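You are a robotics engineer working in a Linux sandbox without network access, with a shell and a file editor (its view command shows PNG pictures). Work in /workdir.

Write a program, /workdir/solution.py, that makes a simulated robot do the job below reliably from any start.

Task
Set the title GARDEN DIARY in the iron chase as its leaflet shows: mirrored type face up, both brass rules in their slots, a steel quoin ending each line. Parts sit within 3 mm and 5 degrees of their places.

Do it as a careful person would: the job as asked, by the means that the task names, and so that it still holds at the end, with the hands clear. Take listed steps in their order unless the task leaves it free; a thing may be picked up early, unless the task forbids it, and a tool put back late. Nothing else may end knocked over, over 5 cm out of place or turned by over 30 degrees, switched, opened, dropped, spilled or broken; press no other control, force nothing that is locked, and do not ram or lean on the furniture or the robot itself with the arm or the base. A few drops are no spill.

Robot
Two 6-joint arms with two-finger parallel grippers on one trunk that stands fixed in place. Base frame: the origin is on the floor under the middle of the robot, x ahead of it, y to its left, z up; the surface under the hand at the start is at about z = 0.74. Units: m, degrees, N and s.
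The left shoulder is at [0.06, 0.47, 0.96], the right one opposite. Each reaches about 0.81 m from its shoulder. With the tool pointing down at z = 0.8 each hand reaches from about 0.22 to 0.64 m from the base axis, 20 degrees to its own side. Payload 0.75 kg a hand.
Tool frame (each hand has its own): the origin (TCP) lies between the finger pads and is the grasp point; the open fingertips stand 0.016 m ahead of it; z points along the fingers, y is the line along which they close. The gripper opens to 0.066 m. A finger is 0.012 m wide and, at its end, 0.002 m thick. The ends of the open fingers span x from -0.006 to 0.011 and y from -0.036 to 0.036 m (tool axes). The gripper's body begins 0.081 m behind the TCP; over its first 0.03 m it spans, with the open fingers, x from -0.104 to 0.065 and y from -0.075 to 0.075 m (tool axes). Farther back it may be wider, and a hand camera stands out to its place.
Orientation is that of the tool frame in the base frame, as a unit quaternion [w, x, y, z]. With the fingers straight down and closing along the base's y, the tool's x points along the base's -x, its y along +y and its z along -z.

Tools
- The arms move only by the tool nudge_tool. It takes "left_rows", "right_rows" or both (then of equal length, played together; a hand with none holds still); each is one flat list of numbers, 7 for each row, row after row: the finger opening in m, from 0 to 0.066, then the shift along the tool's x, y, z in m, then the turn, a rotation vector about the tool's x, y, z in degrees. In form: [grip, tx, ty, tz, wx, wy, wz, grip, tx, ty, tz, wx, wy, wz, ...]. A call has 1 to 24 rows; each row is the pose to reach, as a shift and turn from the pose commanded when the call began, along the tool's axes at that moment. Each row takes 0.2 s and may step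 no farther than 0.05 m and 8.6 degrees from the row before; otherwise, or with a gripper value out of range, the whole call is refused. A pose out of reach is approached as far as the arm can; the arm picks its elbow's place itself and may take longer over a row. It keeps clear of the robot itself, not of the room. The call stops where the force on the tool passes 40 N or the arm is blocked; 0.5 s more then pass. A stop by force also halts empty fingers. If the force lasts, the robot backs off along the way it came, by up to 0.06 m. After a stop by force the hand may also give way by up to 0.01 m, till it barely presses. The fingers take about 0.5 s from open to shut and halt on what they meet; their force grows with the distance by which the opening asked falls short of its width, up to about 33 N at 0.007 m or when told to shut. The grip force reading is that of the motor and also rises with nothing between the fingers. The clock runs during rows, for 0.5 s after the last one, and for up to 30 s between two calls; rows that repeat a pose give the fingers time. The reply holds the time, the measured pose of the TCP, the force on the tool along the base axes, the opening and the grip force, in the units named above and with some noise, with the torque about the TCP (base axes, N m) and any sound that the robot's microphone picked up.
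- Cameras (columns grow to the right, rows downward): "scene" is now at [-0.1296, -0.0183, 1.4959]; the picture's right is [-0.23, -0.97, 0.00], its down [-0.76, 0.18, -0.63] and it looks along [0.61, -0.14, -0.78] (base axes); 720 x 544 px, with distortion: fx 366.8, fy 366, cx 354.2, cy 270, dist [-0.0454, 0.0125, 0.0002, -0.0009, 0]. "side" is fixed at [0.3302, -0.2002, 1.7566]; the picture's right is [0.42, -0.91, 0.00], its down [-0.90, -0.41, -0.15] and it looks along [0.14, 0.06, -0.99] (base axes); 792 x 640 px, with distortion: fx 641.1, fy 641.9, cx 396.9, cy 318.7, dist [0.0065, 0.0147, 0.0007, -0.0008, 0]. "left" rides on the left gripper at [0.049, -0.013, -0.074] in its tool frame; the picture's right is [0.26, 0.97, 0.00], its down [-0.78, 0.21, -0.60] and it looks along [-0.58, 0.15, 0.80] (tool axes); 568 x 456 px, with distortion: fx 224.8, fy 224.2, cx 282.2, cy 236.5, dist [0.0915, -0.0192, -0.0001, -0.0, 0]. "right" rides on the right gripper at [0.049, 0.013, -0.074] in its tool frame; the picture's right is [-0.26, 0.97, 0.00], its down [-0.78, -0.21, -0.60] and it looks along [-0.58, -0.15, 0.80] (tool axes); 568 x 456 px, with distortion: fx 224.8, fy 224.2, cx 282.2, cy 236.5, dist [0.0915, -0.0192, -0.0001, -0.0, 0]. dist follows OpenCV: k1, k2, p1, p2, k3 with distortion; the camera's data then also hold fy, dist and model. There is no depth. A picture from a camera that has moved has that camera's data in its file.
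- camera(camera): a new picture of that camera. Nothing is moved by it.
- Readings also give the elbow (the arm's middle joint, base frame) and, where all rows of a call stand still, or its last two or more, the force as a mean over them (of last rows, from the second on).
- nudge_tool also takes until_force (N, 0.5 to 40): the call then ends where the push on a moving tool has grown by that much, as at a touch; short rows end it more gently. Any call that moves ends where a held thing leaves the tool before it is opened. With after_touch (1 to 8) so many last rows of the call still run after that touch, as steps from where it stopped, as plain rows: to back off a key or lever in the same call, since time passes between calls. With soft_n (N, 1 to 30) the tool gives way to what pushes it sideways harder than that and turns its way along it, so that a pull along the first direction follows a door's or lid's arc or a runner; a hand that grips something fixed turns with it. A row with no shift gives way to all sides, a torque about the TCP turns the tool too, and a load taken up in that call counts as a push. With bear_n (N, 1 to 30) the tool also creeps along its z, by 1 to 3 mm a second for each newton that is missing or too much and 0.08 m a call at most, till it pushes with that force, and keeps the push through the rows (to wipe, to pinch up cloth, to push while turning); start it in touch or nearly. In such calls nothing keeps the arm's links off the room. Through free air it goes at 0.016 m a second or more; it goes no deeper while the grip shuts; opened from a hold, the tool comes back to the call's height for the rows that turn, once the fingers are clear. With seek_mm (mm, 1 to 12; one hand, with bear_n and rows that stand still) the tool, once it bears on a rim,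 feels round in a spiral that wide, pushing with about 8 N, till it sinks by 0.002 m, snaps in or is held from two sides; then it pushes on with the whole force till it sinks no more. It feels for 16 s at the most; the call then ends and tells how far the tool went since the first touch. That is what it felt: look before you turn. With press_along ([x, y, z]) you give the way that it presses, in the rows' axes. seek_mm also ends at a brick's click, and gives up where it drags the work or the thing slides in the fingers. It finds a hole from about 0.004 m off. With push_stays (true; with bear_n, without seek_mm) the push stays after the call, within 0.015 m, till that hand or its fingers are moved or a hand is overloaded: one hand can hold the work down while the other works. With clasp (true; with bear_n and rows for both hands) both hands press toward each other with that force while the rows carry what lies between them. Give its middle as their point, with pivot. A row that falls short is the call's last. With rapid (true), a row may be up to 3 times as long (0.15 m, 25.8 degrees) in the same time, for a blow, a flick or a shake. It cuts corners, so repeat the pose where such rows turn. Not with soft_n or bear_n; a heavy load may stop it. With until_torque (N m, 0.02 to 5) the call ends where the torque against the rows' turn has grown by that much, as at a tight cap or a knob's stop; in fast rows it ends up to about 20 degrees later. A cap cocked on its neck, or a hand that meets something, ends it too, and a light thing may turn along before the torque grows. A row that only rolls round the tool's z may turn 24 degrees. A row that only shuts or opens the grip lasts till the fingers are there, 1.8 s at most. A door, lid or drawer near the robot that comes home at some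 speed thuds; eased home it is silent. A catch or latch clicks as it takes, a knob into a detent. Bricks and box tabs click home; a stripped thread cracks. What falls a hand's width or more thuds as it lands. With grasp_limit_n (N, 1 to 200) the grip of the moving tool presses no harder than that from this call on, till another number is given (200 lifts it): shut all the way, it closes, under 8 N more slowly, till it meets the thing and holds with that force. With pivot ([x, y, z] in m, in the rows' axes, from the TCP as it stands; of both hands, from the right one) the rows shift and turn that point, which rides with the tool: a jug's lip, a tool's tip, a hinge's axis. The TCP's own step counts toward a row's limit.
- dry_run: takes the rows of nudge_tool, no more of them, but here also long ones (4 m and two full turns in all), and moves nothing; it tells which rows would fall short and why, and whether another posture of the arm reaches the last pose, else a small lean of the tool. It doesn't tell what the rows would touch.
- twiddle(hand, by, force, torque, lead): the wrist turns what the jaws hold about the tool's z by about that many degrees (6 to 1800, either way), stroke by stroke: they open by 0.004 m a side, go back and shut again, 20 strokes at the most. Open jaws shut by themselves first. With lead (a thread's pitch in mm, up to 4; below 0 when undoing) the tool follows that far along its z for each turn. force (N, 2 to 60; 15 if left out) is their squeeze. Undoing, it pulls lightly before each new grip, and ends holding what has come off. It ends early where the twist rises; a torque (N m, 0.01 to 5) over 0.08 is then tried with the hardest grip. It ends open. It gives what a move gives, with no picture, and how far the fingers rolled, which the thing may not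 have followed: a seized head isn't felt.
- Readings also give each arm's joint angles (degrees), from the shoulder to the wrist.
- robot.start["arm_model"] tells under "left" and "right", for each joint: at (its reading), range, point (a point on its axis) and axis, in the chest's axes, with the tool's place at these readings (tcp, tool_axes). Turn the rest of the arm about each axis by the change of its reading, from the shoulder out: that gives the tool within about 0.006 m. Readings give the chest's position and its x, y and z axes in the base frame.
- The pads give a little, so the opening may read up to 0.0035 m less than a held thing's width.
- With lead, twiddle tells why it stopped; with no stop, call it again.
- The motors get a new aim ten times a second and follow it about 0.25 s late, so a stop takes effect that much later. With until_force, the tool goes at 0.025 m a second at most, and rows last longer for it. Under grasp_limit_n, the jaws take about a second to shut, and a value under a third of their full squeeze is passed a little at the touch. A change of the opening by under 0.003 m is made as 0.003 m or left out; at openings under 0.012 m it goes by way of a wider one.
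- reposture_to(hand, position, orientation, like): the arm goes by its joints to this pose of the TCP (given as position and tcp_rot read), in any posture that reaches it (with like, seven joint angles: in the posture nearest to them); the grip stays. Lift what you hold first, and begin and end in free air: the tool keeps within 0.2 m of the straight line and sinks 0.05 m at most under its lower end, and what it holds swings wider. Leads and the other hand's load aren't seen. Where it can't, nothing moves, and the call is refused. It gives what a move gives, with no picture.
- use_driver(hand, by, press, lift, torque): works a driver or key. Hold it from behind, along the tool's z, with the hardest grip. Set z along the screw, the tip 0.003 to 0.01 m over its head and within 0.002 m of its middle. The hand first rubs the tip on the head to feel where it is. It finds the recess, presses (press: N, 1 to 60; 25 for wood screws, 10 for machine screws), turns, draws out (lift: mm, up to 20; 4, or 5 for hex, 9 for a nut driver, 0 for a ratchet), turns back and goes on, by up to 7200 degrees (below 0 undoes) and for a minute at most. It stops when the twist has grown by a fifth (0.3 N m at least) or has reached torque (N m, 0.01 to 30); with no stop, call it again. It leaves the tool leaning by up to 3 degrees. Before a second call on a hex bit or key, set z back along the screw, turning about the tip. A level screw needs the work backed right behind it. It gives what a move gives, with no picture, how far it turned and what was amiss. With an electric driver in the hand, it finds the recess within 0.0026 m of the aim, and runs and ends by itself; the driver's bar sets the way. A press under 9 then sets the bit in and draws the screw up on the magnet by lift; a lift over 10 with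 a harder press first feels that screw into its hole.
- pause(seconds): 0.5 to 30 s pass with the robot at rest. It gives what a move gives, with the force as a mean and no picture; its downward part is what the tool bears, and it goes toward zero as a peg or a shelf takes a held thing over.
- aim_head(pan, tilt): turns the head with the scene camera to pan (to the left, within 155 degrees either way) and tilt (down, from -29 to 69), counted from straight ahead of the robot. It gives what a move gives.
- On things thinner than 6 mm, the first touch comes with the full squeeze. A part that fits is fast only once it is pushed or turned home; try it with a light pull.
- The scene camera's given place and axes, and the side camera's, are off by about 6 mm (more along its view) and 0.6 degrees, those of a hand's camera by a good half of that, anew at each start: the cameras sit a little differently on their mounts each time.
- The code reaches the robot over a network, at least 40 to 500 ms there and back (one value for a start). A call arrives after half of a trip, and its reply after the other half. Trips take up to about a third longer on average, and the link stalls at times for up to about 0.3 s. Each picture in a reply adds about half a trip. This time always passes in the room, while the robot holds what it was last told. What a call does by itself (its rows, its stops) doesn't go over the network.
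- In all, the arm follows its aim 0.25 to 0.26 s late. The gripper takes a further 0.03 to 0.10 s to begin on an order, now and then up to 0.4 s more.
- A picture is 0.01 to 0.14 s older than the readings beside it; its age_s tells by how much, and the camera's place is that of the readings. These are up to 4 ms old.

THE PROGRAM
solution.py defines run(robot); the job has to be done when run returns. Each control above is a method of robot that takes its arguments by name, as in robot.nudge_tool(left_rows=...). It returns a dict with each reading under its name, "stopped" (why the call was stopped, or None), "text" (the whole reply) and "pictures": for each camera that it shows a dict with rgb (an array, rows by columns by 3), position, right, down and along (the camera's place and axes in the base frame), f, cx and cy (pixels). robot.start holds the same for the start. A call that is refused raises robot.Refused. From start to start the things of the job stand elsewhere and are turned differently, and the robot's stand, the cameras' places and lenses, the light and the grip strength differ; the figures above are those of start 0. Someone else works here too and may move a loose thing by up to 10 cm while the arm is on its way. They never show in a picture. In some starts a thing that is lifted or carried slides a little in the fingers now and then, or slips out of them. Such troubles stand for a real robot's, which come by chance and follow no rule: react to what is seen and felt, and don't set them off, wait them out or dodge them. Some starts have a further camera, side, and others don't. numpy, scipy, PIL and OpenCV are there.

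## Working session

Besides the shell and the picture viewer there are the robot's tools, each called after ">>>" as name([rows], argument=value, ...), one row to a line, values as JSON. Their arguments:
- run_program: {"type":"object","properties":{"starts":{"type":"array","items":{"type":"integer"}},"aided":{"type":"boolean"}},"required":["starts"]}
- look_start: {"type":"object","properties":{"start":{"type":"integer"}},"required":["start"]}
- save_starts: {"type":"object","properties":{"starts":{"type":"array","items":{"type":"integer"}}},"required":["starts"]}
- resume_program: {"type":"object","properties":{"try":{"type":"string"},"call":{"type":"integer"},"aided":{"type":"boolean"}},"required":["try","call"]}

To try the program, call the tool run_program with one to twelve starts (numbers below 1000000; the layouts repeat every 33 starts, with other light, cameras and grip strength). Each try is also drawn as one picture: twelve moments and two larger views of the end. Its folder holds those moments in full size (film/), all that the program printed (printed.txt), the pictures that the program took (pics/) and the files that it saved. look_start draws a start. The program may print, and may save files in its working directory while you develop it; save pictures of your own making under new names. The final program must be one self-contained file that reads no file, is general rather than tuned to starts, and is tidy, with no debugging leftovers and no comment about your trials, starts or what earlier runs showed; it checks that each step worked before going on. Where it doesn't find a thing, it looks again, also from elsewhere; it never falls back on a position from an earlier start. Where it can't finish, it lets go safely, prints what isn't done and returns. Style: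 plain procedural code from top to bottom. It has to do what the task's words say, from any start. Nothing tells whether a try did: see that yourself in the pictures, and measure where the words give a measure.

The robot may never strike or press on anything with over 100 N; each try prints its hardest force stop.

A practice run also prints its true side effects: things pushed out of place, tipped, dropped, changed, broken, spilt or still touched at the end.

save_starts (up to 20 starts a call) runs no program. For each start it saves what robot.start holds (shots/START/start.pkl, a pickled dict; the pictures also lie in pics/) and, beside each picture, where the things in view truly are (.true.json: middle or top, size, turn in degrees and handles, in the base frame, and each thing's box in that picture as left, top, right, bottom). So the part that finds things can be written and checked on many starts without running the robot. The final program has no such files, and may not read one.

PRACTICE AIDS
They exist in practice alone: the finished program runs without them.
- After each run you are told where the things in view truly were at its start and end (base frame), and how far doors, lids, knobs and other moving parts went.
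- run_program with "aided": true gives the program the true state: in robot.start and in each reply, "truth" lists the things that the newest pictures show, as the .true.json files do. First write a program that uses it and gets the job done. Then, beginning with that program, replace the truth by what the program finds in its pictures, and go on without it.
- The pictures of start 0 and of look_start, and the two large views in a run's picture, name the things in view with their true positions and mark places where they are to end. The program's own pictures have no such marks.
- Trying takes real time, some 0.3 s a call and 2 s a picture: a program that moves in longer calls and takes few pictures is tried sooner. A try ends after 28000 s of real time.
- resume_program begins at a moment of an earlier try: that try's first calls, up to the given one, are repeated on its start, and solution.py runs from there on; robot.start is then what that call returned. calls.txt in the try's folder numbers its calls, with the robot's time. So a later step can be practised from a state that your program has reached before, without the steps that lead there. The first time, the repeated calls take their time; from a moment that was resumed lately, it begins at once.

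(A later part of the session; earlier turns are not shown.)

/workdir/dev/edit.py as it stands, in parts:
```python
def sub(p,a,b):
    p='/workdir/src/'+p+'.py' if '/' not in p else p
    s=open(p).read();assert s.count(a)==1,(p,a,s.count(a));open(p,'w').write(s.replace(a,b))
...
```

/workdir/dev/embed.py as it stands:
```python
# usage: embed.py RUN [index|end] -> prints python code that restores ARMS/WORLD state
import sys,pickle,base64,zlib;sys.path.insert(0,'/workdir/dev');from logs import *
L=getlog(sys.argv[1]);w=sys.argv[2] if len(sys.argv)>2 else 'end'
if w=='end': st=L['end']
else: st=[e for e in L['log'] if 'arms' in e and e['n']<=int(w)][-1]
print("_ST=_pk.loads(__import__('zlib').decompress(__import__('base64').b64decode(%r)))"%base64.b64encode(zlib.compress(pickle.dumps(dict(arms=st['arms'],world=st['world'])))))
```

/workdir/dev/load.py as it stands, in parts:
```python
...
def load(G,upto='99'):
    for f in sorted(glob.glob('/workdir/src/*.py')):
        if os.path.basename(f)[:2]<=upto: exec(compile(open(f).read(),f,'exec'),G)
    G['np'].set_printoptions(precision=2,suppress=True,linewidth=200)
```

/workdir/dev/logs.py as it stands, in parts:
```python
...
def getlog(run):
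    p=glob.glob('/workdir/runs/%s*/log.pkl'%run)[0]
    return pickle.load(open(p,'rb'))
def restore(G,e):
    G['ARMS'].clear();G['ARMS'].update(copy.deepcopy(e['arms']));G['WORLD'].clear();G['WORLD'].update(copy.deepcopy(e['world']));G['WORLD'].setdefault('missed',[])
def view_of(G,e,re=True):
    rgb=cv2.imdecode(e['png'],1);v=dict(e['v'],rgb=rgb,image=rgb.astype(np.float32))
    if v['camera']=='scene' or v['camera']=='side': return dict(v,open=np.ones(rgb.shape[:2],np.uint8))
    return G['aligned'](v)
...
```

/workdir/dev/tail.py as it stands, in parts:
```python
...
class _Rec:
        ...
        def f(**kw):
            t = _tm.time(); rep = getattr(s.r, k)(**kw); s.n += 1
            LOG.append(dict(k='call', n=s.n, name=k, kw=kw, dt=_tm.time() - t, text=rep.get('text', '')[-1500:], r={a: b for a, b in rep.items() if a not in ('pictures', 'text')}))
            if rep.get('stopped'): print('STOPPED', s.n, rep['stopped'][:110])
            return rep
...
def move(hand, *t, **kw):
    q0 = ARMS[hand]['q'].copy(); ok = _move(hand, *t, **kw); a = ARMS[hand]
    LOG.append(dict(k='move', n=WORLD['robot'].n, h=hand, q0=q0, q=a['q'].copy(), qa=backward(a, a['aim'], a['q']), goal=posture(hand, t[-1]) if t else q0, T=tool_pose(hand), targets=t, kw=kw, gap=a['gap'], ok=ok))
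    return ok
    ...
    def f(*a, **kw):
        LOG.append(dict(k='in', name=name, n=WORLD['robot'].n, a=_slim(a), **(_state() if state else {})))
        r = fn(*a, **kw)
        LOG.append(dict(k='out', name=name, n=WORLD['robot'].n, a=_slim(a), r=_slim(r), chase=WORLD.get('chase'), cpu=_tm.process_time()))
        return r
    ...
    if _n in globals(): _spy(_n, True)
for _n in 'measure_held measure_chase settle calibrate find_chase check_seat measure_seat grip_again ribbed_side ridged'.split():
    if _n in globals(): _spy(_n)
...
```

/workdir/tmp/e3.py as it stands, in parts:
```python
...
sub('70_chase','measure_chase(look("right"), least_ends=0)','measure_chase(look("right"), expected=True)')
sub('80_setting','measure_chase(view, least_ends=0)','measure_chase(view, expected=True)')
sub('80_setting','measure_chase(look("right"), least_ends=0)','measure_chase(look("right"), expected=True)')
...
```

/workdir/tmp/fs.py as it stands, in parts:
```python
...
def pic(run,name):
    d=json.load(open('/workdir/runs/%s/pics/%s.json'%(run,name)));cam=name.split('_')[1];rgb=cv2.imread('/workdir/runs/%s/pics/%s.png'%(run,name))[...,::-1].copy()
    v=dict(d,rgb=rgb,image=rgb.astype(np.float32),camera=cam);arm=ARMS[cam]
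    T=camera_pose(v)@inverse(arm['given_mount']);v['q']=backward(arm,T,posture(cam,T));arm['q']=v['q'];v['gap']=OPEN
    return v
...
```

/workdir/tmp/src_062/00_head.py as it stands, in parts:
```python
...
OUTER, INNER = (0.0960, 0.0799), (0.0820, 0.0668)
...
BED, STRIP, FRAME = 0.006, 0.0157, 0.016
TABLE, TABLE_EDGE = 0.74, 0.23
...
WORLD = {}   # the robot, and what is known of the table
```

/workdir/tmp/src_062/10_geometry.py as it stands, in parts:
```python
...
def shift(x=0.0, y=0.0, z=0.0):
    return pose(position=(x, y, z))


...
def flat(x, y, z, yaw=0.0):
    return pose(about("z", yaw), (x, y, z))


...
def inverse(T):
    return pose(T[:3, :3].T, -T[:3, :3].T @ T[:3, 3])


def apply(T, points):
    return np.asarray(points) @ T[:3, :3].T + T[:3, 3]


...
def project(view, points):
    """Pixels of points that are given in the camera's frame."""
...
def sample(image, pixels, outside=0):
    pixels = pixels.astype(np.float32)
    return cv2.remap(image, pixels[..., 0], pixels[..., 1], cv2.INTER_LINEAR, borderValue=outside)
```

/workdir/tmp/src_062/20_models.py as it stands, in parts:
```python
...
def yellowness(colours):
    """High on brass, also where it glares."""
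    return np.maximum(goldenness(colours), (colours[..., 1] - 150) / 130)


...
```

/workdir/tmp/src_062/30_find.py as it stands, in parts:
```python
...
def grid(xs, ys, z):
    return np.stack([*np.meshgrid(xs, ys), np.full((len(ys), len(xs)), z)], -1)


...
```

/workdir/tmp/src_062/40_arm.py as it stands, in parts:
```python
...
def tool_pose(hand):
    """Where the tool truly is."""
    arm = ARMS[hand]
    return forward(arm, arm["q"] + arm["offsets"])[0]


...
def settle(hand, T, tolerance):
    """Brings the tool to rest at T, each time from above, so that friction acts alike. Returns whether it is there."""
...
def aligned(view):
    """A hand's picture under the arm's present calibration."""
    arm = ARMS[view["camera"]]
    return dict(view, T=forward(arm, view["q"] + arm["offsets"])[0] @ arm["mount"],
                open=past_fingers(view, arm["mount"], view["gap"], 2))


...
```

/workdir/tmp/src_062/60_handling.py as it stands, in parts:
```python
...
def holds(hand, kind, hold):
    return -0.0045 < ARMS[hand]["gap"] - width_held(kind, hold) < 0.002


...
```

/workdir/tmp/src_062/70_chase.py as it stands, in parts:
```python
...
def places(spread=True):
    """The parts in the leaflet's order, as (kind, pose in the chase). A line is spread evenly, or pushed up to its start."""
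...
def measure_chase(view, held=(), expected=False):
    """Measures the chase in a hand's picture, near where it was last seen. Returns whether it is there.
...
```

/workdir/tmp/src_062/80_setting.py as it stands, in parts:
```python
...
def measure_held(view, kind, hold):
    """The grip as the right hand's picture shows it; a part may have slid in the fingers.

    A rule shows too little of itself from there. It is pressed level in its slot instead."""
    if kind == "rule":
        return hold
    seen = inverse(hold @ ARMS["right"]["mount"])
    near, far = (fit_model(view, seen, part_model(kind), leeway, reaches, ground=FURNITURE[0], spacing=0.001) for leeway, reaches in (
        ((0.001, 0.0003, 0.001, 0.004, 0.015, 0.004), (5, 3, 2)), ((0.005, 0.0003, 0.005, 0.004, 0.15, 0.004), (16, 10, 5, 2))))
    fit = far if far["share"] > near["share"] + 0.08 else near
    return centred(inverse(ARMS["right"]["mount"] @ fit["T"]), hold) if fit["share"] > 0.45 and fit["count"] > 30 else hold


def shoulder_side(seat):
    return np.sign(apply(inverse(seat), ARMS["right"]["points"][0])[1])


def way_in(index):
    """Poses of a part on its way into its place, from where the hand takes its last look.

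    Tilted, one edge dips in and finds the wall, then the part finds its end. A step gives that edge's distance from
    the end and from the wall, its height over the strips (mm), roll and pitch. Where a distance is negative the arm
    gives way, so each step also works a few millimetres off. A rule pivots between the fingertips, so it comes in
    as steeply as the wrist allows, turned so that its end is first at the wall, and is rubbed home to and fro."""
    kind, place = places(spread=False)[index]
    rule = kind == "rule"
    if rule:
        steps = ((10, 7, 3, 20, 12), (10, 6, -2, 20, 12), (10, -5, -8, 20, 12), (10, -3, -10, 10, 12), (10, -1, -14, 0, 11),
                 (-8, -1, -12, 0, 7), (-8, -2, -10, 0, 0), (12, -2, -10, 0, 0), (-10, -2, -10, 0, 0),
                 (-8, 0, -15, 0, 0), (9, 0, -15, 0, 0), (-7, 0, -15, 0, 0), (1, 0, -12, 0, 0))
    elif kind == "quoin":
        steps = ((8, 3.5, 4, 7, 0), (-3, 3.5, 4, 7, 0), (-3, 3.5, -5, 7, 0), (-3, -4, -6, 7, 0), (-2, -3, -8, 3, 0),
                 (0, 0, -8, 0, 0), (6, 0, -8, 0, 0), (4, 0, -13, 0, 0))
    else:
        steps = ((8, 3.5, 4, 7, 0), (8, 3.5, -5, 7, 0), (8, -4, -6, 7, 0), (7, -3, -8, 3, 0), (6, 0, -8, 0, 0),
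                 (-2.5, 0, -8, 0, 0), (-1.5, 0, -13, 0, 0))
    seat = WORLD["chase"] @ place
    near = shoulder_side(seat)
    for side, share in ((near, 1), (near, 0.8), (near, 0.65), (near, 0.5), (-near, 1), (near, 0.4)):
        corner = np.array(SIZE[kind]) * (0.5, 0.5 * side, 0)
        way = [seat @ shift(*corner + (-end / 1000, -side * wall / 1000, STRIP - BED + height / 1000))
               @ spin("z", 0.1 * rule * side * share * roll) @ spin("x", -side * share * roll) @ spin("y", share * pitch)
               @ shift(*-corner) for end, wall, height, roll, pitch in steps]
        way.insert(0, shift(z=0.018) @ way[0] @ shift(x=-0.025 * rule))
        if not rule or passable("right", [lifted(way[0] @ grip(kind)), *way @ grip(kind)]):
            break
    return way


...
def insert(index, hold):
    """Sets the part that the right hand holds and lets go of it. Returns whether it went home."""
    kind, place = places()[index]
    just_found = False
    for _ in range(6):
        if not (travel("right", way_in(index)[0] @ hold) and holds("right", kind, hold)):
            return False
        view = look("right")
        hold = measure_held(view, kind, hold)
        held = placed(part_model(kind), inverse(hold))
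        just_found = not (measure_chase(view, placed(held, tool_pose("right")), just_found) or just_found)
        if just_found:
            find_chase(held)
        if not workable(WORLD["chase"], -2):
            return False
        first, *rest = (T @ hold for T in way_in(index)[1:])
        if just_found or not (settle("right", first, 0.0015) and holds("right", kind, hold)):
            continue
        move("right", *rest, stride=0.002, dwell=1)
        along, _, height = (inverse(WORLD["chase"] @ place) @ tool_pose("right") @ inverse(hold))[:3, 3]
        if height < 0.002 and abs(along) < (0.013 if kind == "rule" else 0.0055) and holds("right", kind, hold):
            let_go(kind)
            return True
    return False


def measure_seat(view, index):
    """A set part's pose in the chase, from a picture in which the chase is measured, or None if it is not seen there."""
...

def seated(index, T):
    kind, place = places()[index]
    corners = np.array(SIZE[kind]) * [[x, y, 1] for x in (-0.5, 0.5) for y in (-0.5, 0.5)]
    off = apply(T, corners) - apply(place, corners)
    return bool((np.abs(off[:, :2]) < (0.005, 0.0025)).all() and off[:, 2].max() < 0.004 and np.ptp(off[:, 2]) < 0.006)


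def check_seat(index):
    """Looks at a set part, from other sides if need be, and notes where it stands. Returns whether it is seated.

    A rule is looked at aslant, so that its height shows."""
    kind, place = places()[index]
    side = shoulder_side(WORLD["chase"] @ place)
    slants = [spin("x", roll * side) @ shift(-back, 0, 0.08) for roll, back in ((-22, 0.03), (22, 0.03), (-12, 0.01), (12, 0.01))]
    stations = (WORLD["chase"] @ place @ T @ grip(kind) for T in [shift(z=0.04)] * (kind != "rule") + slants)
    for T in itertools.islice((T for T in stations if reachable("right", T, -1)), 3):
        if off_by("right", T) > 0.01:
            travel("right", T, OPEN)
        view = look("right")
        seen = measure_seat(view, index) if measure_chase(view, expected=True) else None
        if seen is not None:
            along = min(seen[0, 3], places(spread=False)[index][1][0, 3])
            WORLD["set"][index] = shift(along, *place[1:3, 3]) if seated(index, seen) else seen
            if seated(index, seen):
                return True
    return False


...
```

View /workdir/tmp/a.png

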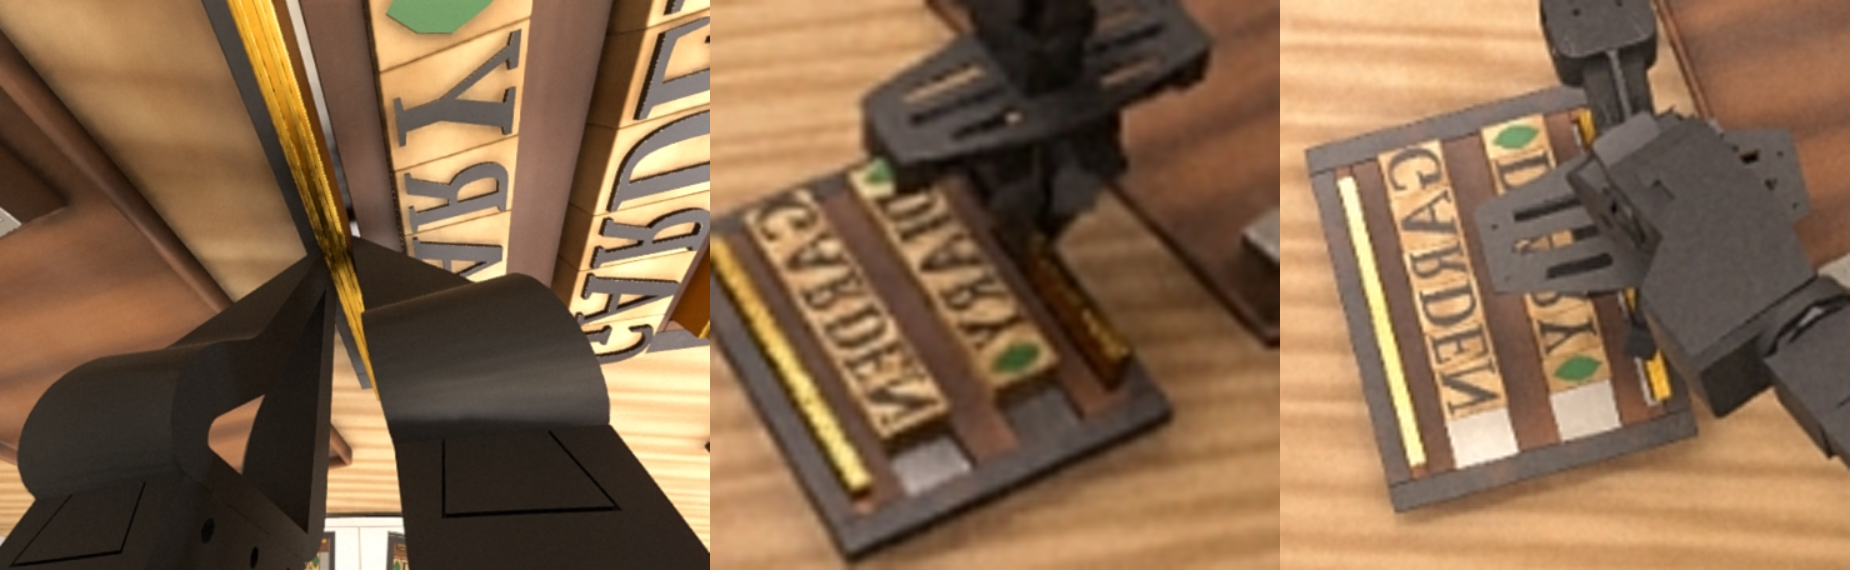

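```bash
cd /workdir && export OPENBLAS_NUM_THREADS=1 && cat > tmp/fs3.py <<'P'
exec(open('/workdir/tmp/fs.py').read().split("if __name__")[0])
L=getlog('064_start459');e=[e for e in L['log'] if e['k']=='in' and e['name']=='set_part' and e['a'][0]==15][0];restore(globals(),e)
_f=fit_model;last=[]
def fit_model(*a,**k):
    r=_f(*a,**k);last[:]=[r];return r
ims=[]
def draw(v):
    measure_chase(v,expected=True);measure_seat(v,14);f=last[0]
    im=cv2.resize(v['rgb'][...,::-1],None,fx=2.5,fy=2.5,interpolation=cv2.INTER_CUBIC);px=project(v,apply(f['T'],f['points']))*2.5+.75
    for p,a in zip(px,f['agree']): cv2.circle(im,tuple(p.round().astype(int)),1,(0,255,0) if a else (0,0,255),-1)
    c=px.mean(0).astype(int);im=cv2.copyMakeBorder(im,400,400,400,400,0)[c[1]+400-330:c[1]+400+330,c[0]+400-180:c[0]+400+180].copy()
    eye=apply(inverse(WORLD['chase']@places()[14][1]),v['T'][:3,3]);print(eye*1000,f['share']);ims.append(im)
for n in ('413','415'):
    WORLD['chase']=flat(.427,-.168,TABLE+.002,14.5);WORLD['set'][14]=places()[14][1]
    draw(aligned(pic('062_start459',n+'_right')))
for r,n in (('064_start459',361),('064_start458',479)):
    e=[e for e in getlog(r)['log'] if e['k']=='view' and e['n']==n][0];restore(globals(),e);draw(view_of(globals(),e))
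cv2.imwrite('/workdir/tmp/a.png',np.hstack(ims))
P
python tmp/fs3.py
```

```text
[-70.96 -59.35 181.21] 0.2097560975609756
[-76.76  85.68 165.05] 0.874439461883408
[-71.18 -55.27 182.79] 0.8910891089108911
[-74.48 -58.61 175.77] 0.4694835680751174
```

View /workdir/tmp/a.png

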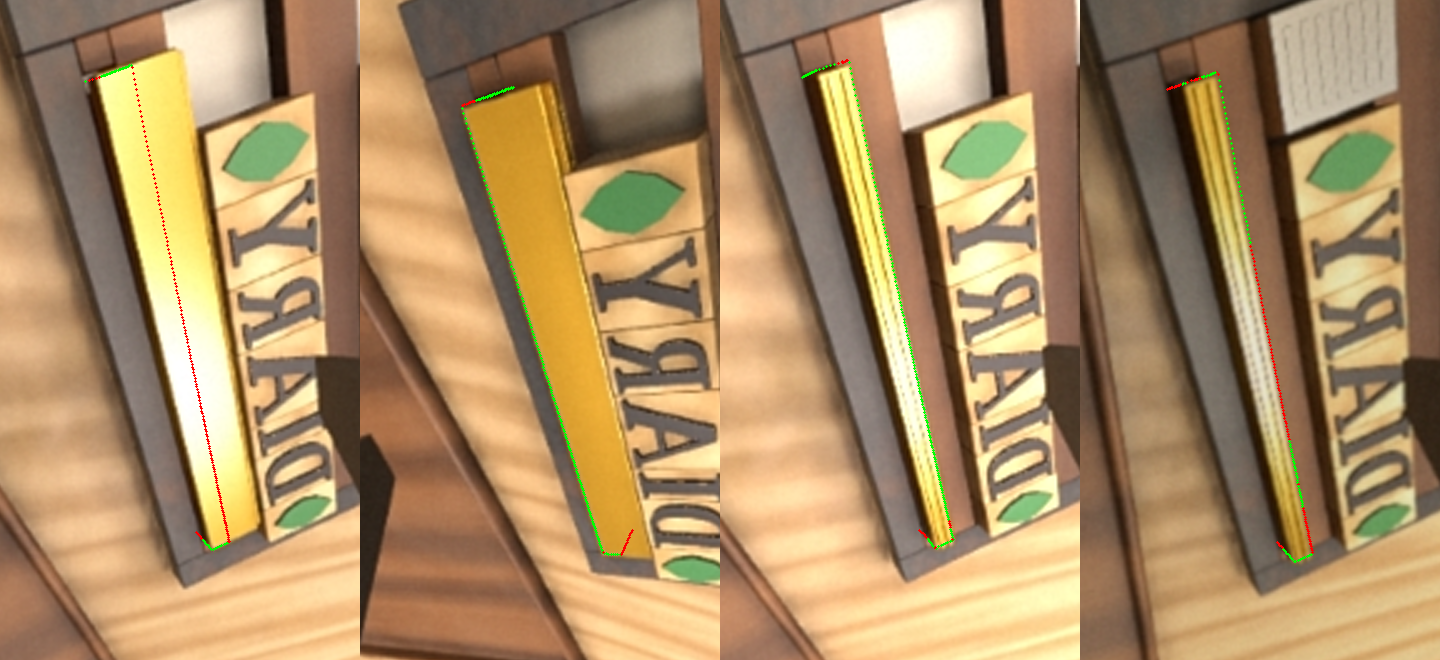

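```bash
cd /workdir && export OPENBLAS_NUM_THREADS=1
python - <<'P'
import sys;sys.path.insert(0,'dev')
from edit import *
sub('80_setting','''    """The grip as the right hand's picture shows it; a part may have slid in the fingers.

    A rule shows too little of itself from there. It is pressed level in its slot instead."""
''','''    """The grip as the right hand's picture shows it; a part may have slid in the fingers. A rule shows too little of itself."""
''')
sub('80_setting','''def shoulder_side(seat):''','''def feel_held(place, hold):
    """The grip on a rule as it is felt: standing for a moment on the frame beside its slot levels it and tells its depth."""
    T = WORLD["chase"] @ shift(0, np.sign(place[1, 3]) * (INNER[1] + OUTER[1]) / 2, FRAME) @ hold
    move("right", shift(z=0.012) @ T)
    move("right", shift(z=-0.01) @ T, stride=0.003, dwell=1)
    return shift(z=min(tool_pose("right")[2, 3] - T[2, 3], 0.002)) @ hold


def shoulder_side(seat):''')
cut_from='''        steps = ((10, 7, 3, 20, 12),'''
s=open('src/80_setting.py').read();a=s.index(cut_from);b=s.index('    seat = WORLD["chase"] @ place\n    near')
s=s[:a]+'''        steps = ((35, 3.5, 22, 10, 4), (10, 7, 4, 20, 12), (10, 6, -1, 20, 12), (10, -5, -7, 20, 12), (10, -3, -9, 10, 12),
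                 (10, -1, -13, 0, 11), (-8, -1, -11, 0, 7), (-8, -2, -9, 0, 0), (12, -2, -9, 0, 0), (-10, -2, -9, 0, 0),
                 (-8, 0, -14, 0, 0), (9, 0, -14, 0, 0), (-7, 0, -14, 0, 0), (1, 0, -11, 0, 0))
    elif kind == "quoin":
        steps = ((8, 3.5, 22, 7, 0), (8, 3.5, 4, 7, 0), (-3, 3.5, 4, 7, 0), (-3, 3.5, -5, 7, 0), (-3, -4, -6, 7, 0),
                 (-2, -3, -8, 3, 0), (0, 0, -8, 0, 0), (6, 0, -8, 0, 0), (4, 0, -13, 0, 0))
    else:
        steps = ((8, 3.5, 22, 7, 0), (8, 3.5, 4, 7, 0), (8, 3.5, -5, 7, 0), (8, -4, -6, 7, 0), (7, -3, -8, 3, 0),
                 (6, 0, -8, 0, 0), (-2.5, 0, -8, 0, 0), (-1.5, 0, -13, 0, 0))
'''+s[b:]
open('src/80_setting.py','w').write(s)
sub('80_setting','''        way.insert(0, shift(z=0.018) @ way[0] @ shift(x=-0.025 * rule))
''','')
sub('80_setting','''        first, *rest = (T @ hold for T in way_in(index)[1:])
        if just_found or not (settle("right", first, 0.0015) and holds("right", kind, hold)):
            continue
''','''        if just_found:
            continue
        if kind == "rule":
            hold = feel_held(place, hold)
        first, *rest = (T @ hold for T in way_in(index)[1:])
        if not (holds("right", kind, hold) and settle("right", first, 0.0015) and holds("right", kind, hold)):
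            continue
''')
sub('80_setting','if height < 0.002 and','if height < 0.003 and')
sub('80_setting','''def seated(index, T):''','''def strip_covered(view, place):
    """Whether brass lies on the near side of a slot. A rule that has fallen over there has the far edge of a seated one."""
    seat = inverse(view["T"]) @ WORLD["chase"] @ place
    beside = grid(np.linspace(-0.06, 0.06, 25), [0.008 * np.sign(inverse(seat)[1, 3])], STRIP - BED)
    return np.median(yellowness(sample(view["image"], project(view, apply(seat, beside))))) > 0.5


def seated(index, T):''')
sub('80_setting','''        if seen is not None:
            along =''','''        if seen is not None and not (kind == "rule" and strip_covered(view, place)):
            along =''')
P
sed -i "s/'measure_held measure_chase/'feel_held measure_held measure_chase/" dev/tail.py
cat > tmp/sc.py <<'P'
exec(open('/workdir/tmp/fs.py').read().split("if __name__")[0])
def val(view,place):
    seat = inverse(view["T"]) @ WORLD["chase"] @ place
    beside = grid(np.linspace(-0.06, 0.06, 25), [0.008 * np.sign(inverse(seat)[1, 3])], STRIP - BED)
    return np.median(yellowness(sample(view["image"], project(view, apply(seat, beside))))), np.sign(inverse(seat)[1, 3]*place[1,3])
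L=getlog('064_start459');e=[e for e in L['log'] if e['k']=='in' and e['name']=='set_part' and e['a'][0]==15][0];restore(globals(),e)
for n in ('413','415'):
    WORLD['chase']=flat(.427,-.168,TABLE+.002,14.5);v=aligned(pic('062_start459',n+'_right'));measure_chase(v,expected=True);print(n,val(v,places()[14][1]))
out={1:[],-1:[]}
for d in sorted(glob.glob('/workdir/runs/0[3-6]*/log.pkl')):
    L=pickle.load(open(d,'rb'))['log'];V=None
    for e in L:
        if e['k']=='view': V=e
        if e['k']=='out' and e['name']=='measure_seat' and e['a'][1] in (13,14) and e['r'] is not None and seated(e['a'][1],e['r']):
            restore(globals(),V);WORLD['chase']=e['chase'];y,s=val(view_of(globals(),V),places()[e['a'][1]][1]);out[int(s)].append((round(float(y),2),d[14:26],e['n']))
for s in out: print('outer' if s>0 else 'inner',len(out[s]),np.percentile([o[0] for o in out[s]],[0,50,90,100]),sorted(out[s])[-6:])
P
python tmp/sc.py
```

```text
413 (np.float32(0.05934217), np.float64(1.0))
415 (np.float32(0.6329915), np.float64(-1.0))
outer 58 [0.   0.07 0.09 0.16] [(0.09, '037_start262', 713), (0.09, '064_start458', 392), (0.11, '051_start441', 355), (0.11, '051_start441', 642), (0.15, '045_start408', 362), (0.16, '045_start408', 470)]
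inner 218 [0.07 0.23 0.3  0.33] [(0.31, '030_start200', 402), (0.31, '045_start401', 364), (0.31, '045_start408', 398), (0.31, '045_start408', 472), (0.33, '030_start204', 383), (0.33, '030_start204', 468)]
```

```bash
cd /workdir && wc -l src/*.py && cat build.sh && cat dev/mkexp.sh
```

```text
   84 src/00_head.py
   90 src/10_geometry.py
  195 src/20_models.py
   88 src/30_find.py
  293 src/40_arm.py
  237 src/50_survey.py
  166 src/60_handling.py
   84 src/65_righting.py
  125 src/70_chase.py
  154 src/80_setting.py
  101 src/85_strays.py
  154 src/90_run.py
 1771 total
#!/bin/bash
# build.sh            -> final program ; build.sh dev [experiment.py] -> with logging
cd /workdir
python - "$@" <<'P'
import glob,sys
s='\n\n'.join(open(f).read() for f in sorted(glob.glob('src/*.py')))
if len(sys.argv)>1:
    s+=open('dev/tail.py').read()
    if len(sys.argv)>2: s+='\n'+open(sys.argv[2]).read()
    s+='\nrun = _wrap(run)\n'
open('solution.py','w').write(s);compile(s,'s','exec')
P
#!/bin/bash
# mkexp.sh RUN CALL BODY [extra line] : dev build that resumes with the logged state
cd /workdir; (python dev/embed.py $1 $2; echo "_N0=$2"; echo "$4"; cat $3) > tmp/exp.py; ./build.sh dev tmp/exp.py
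```

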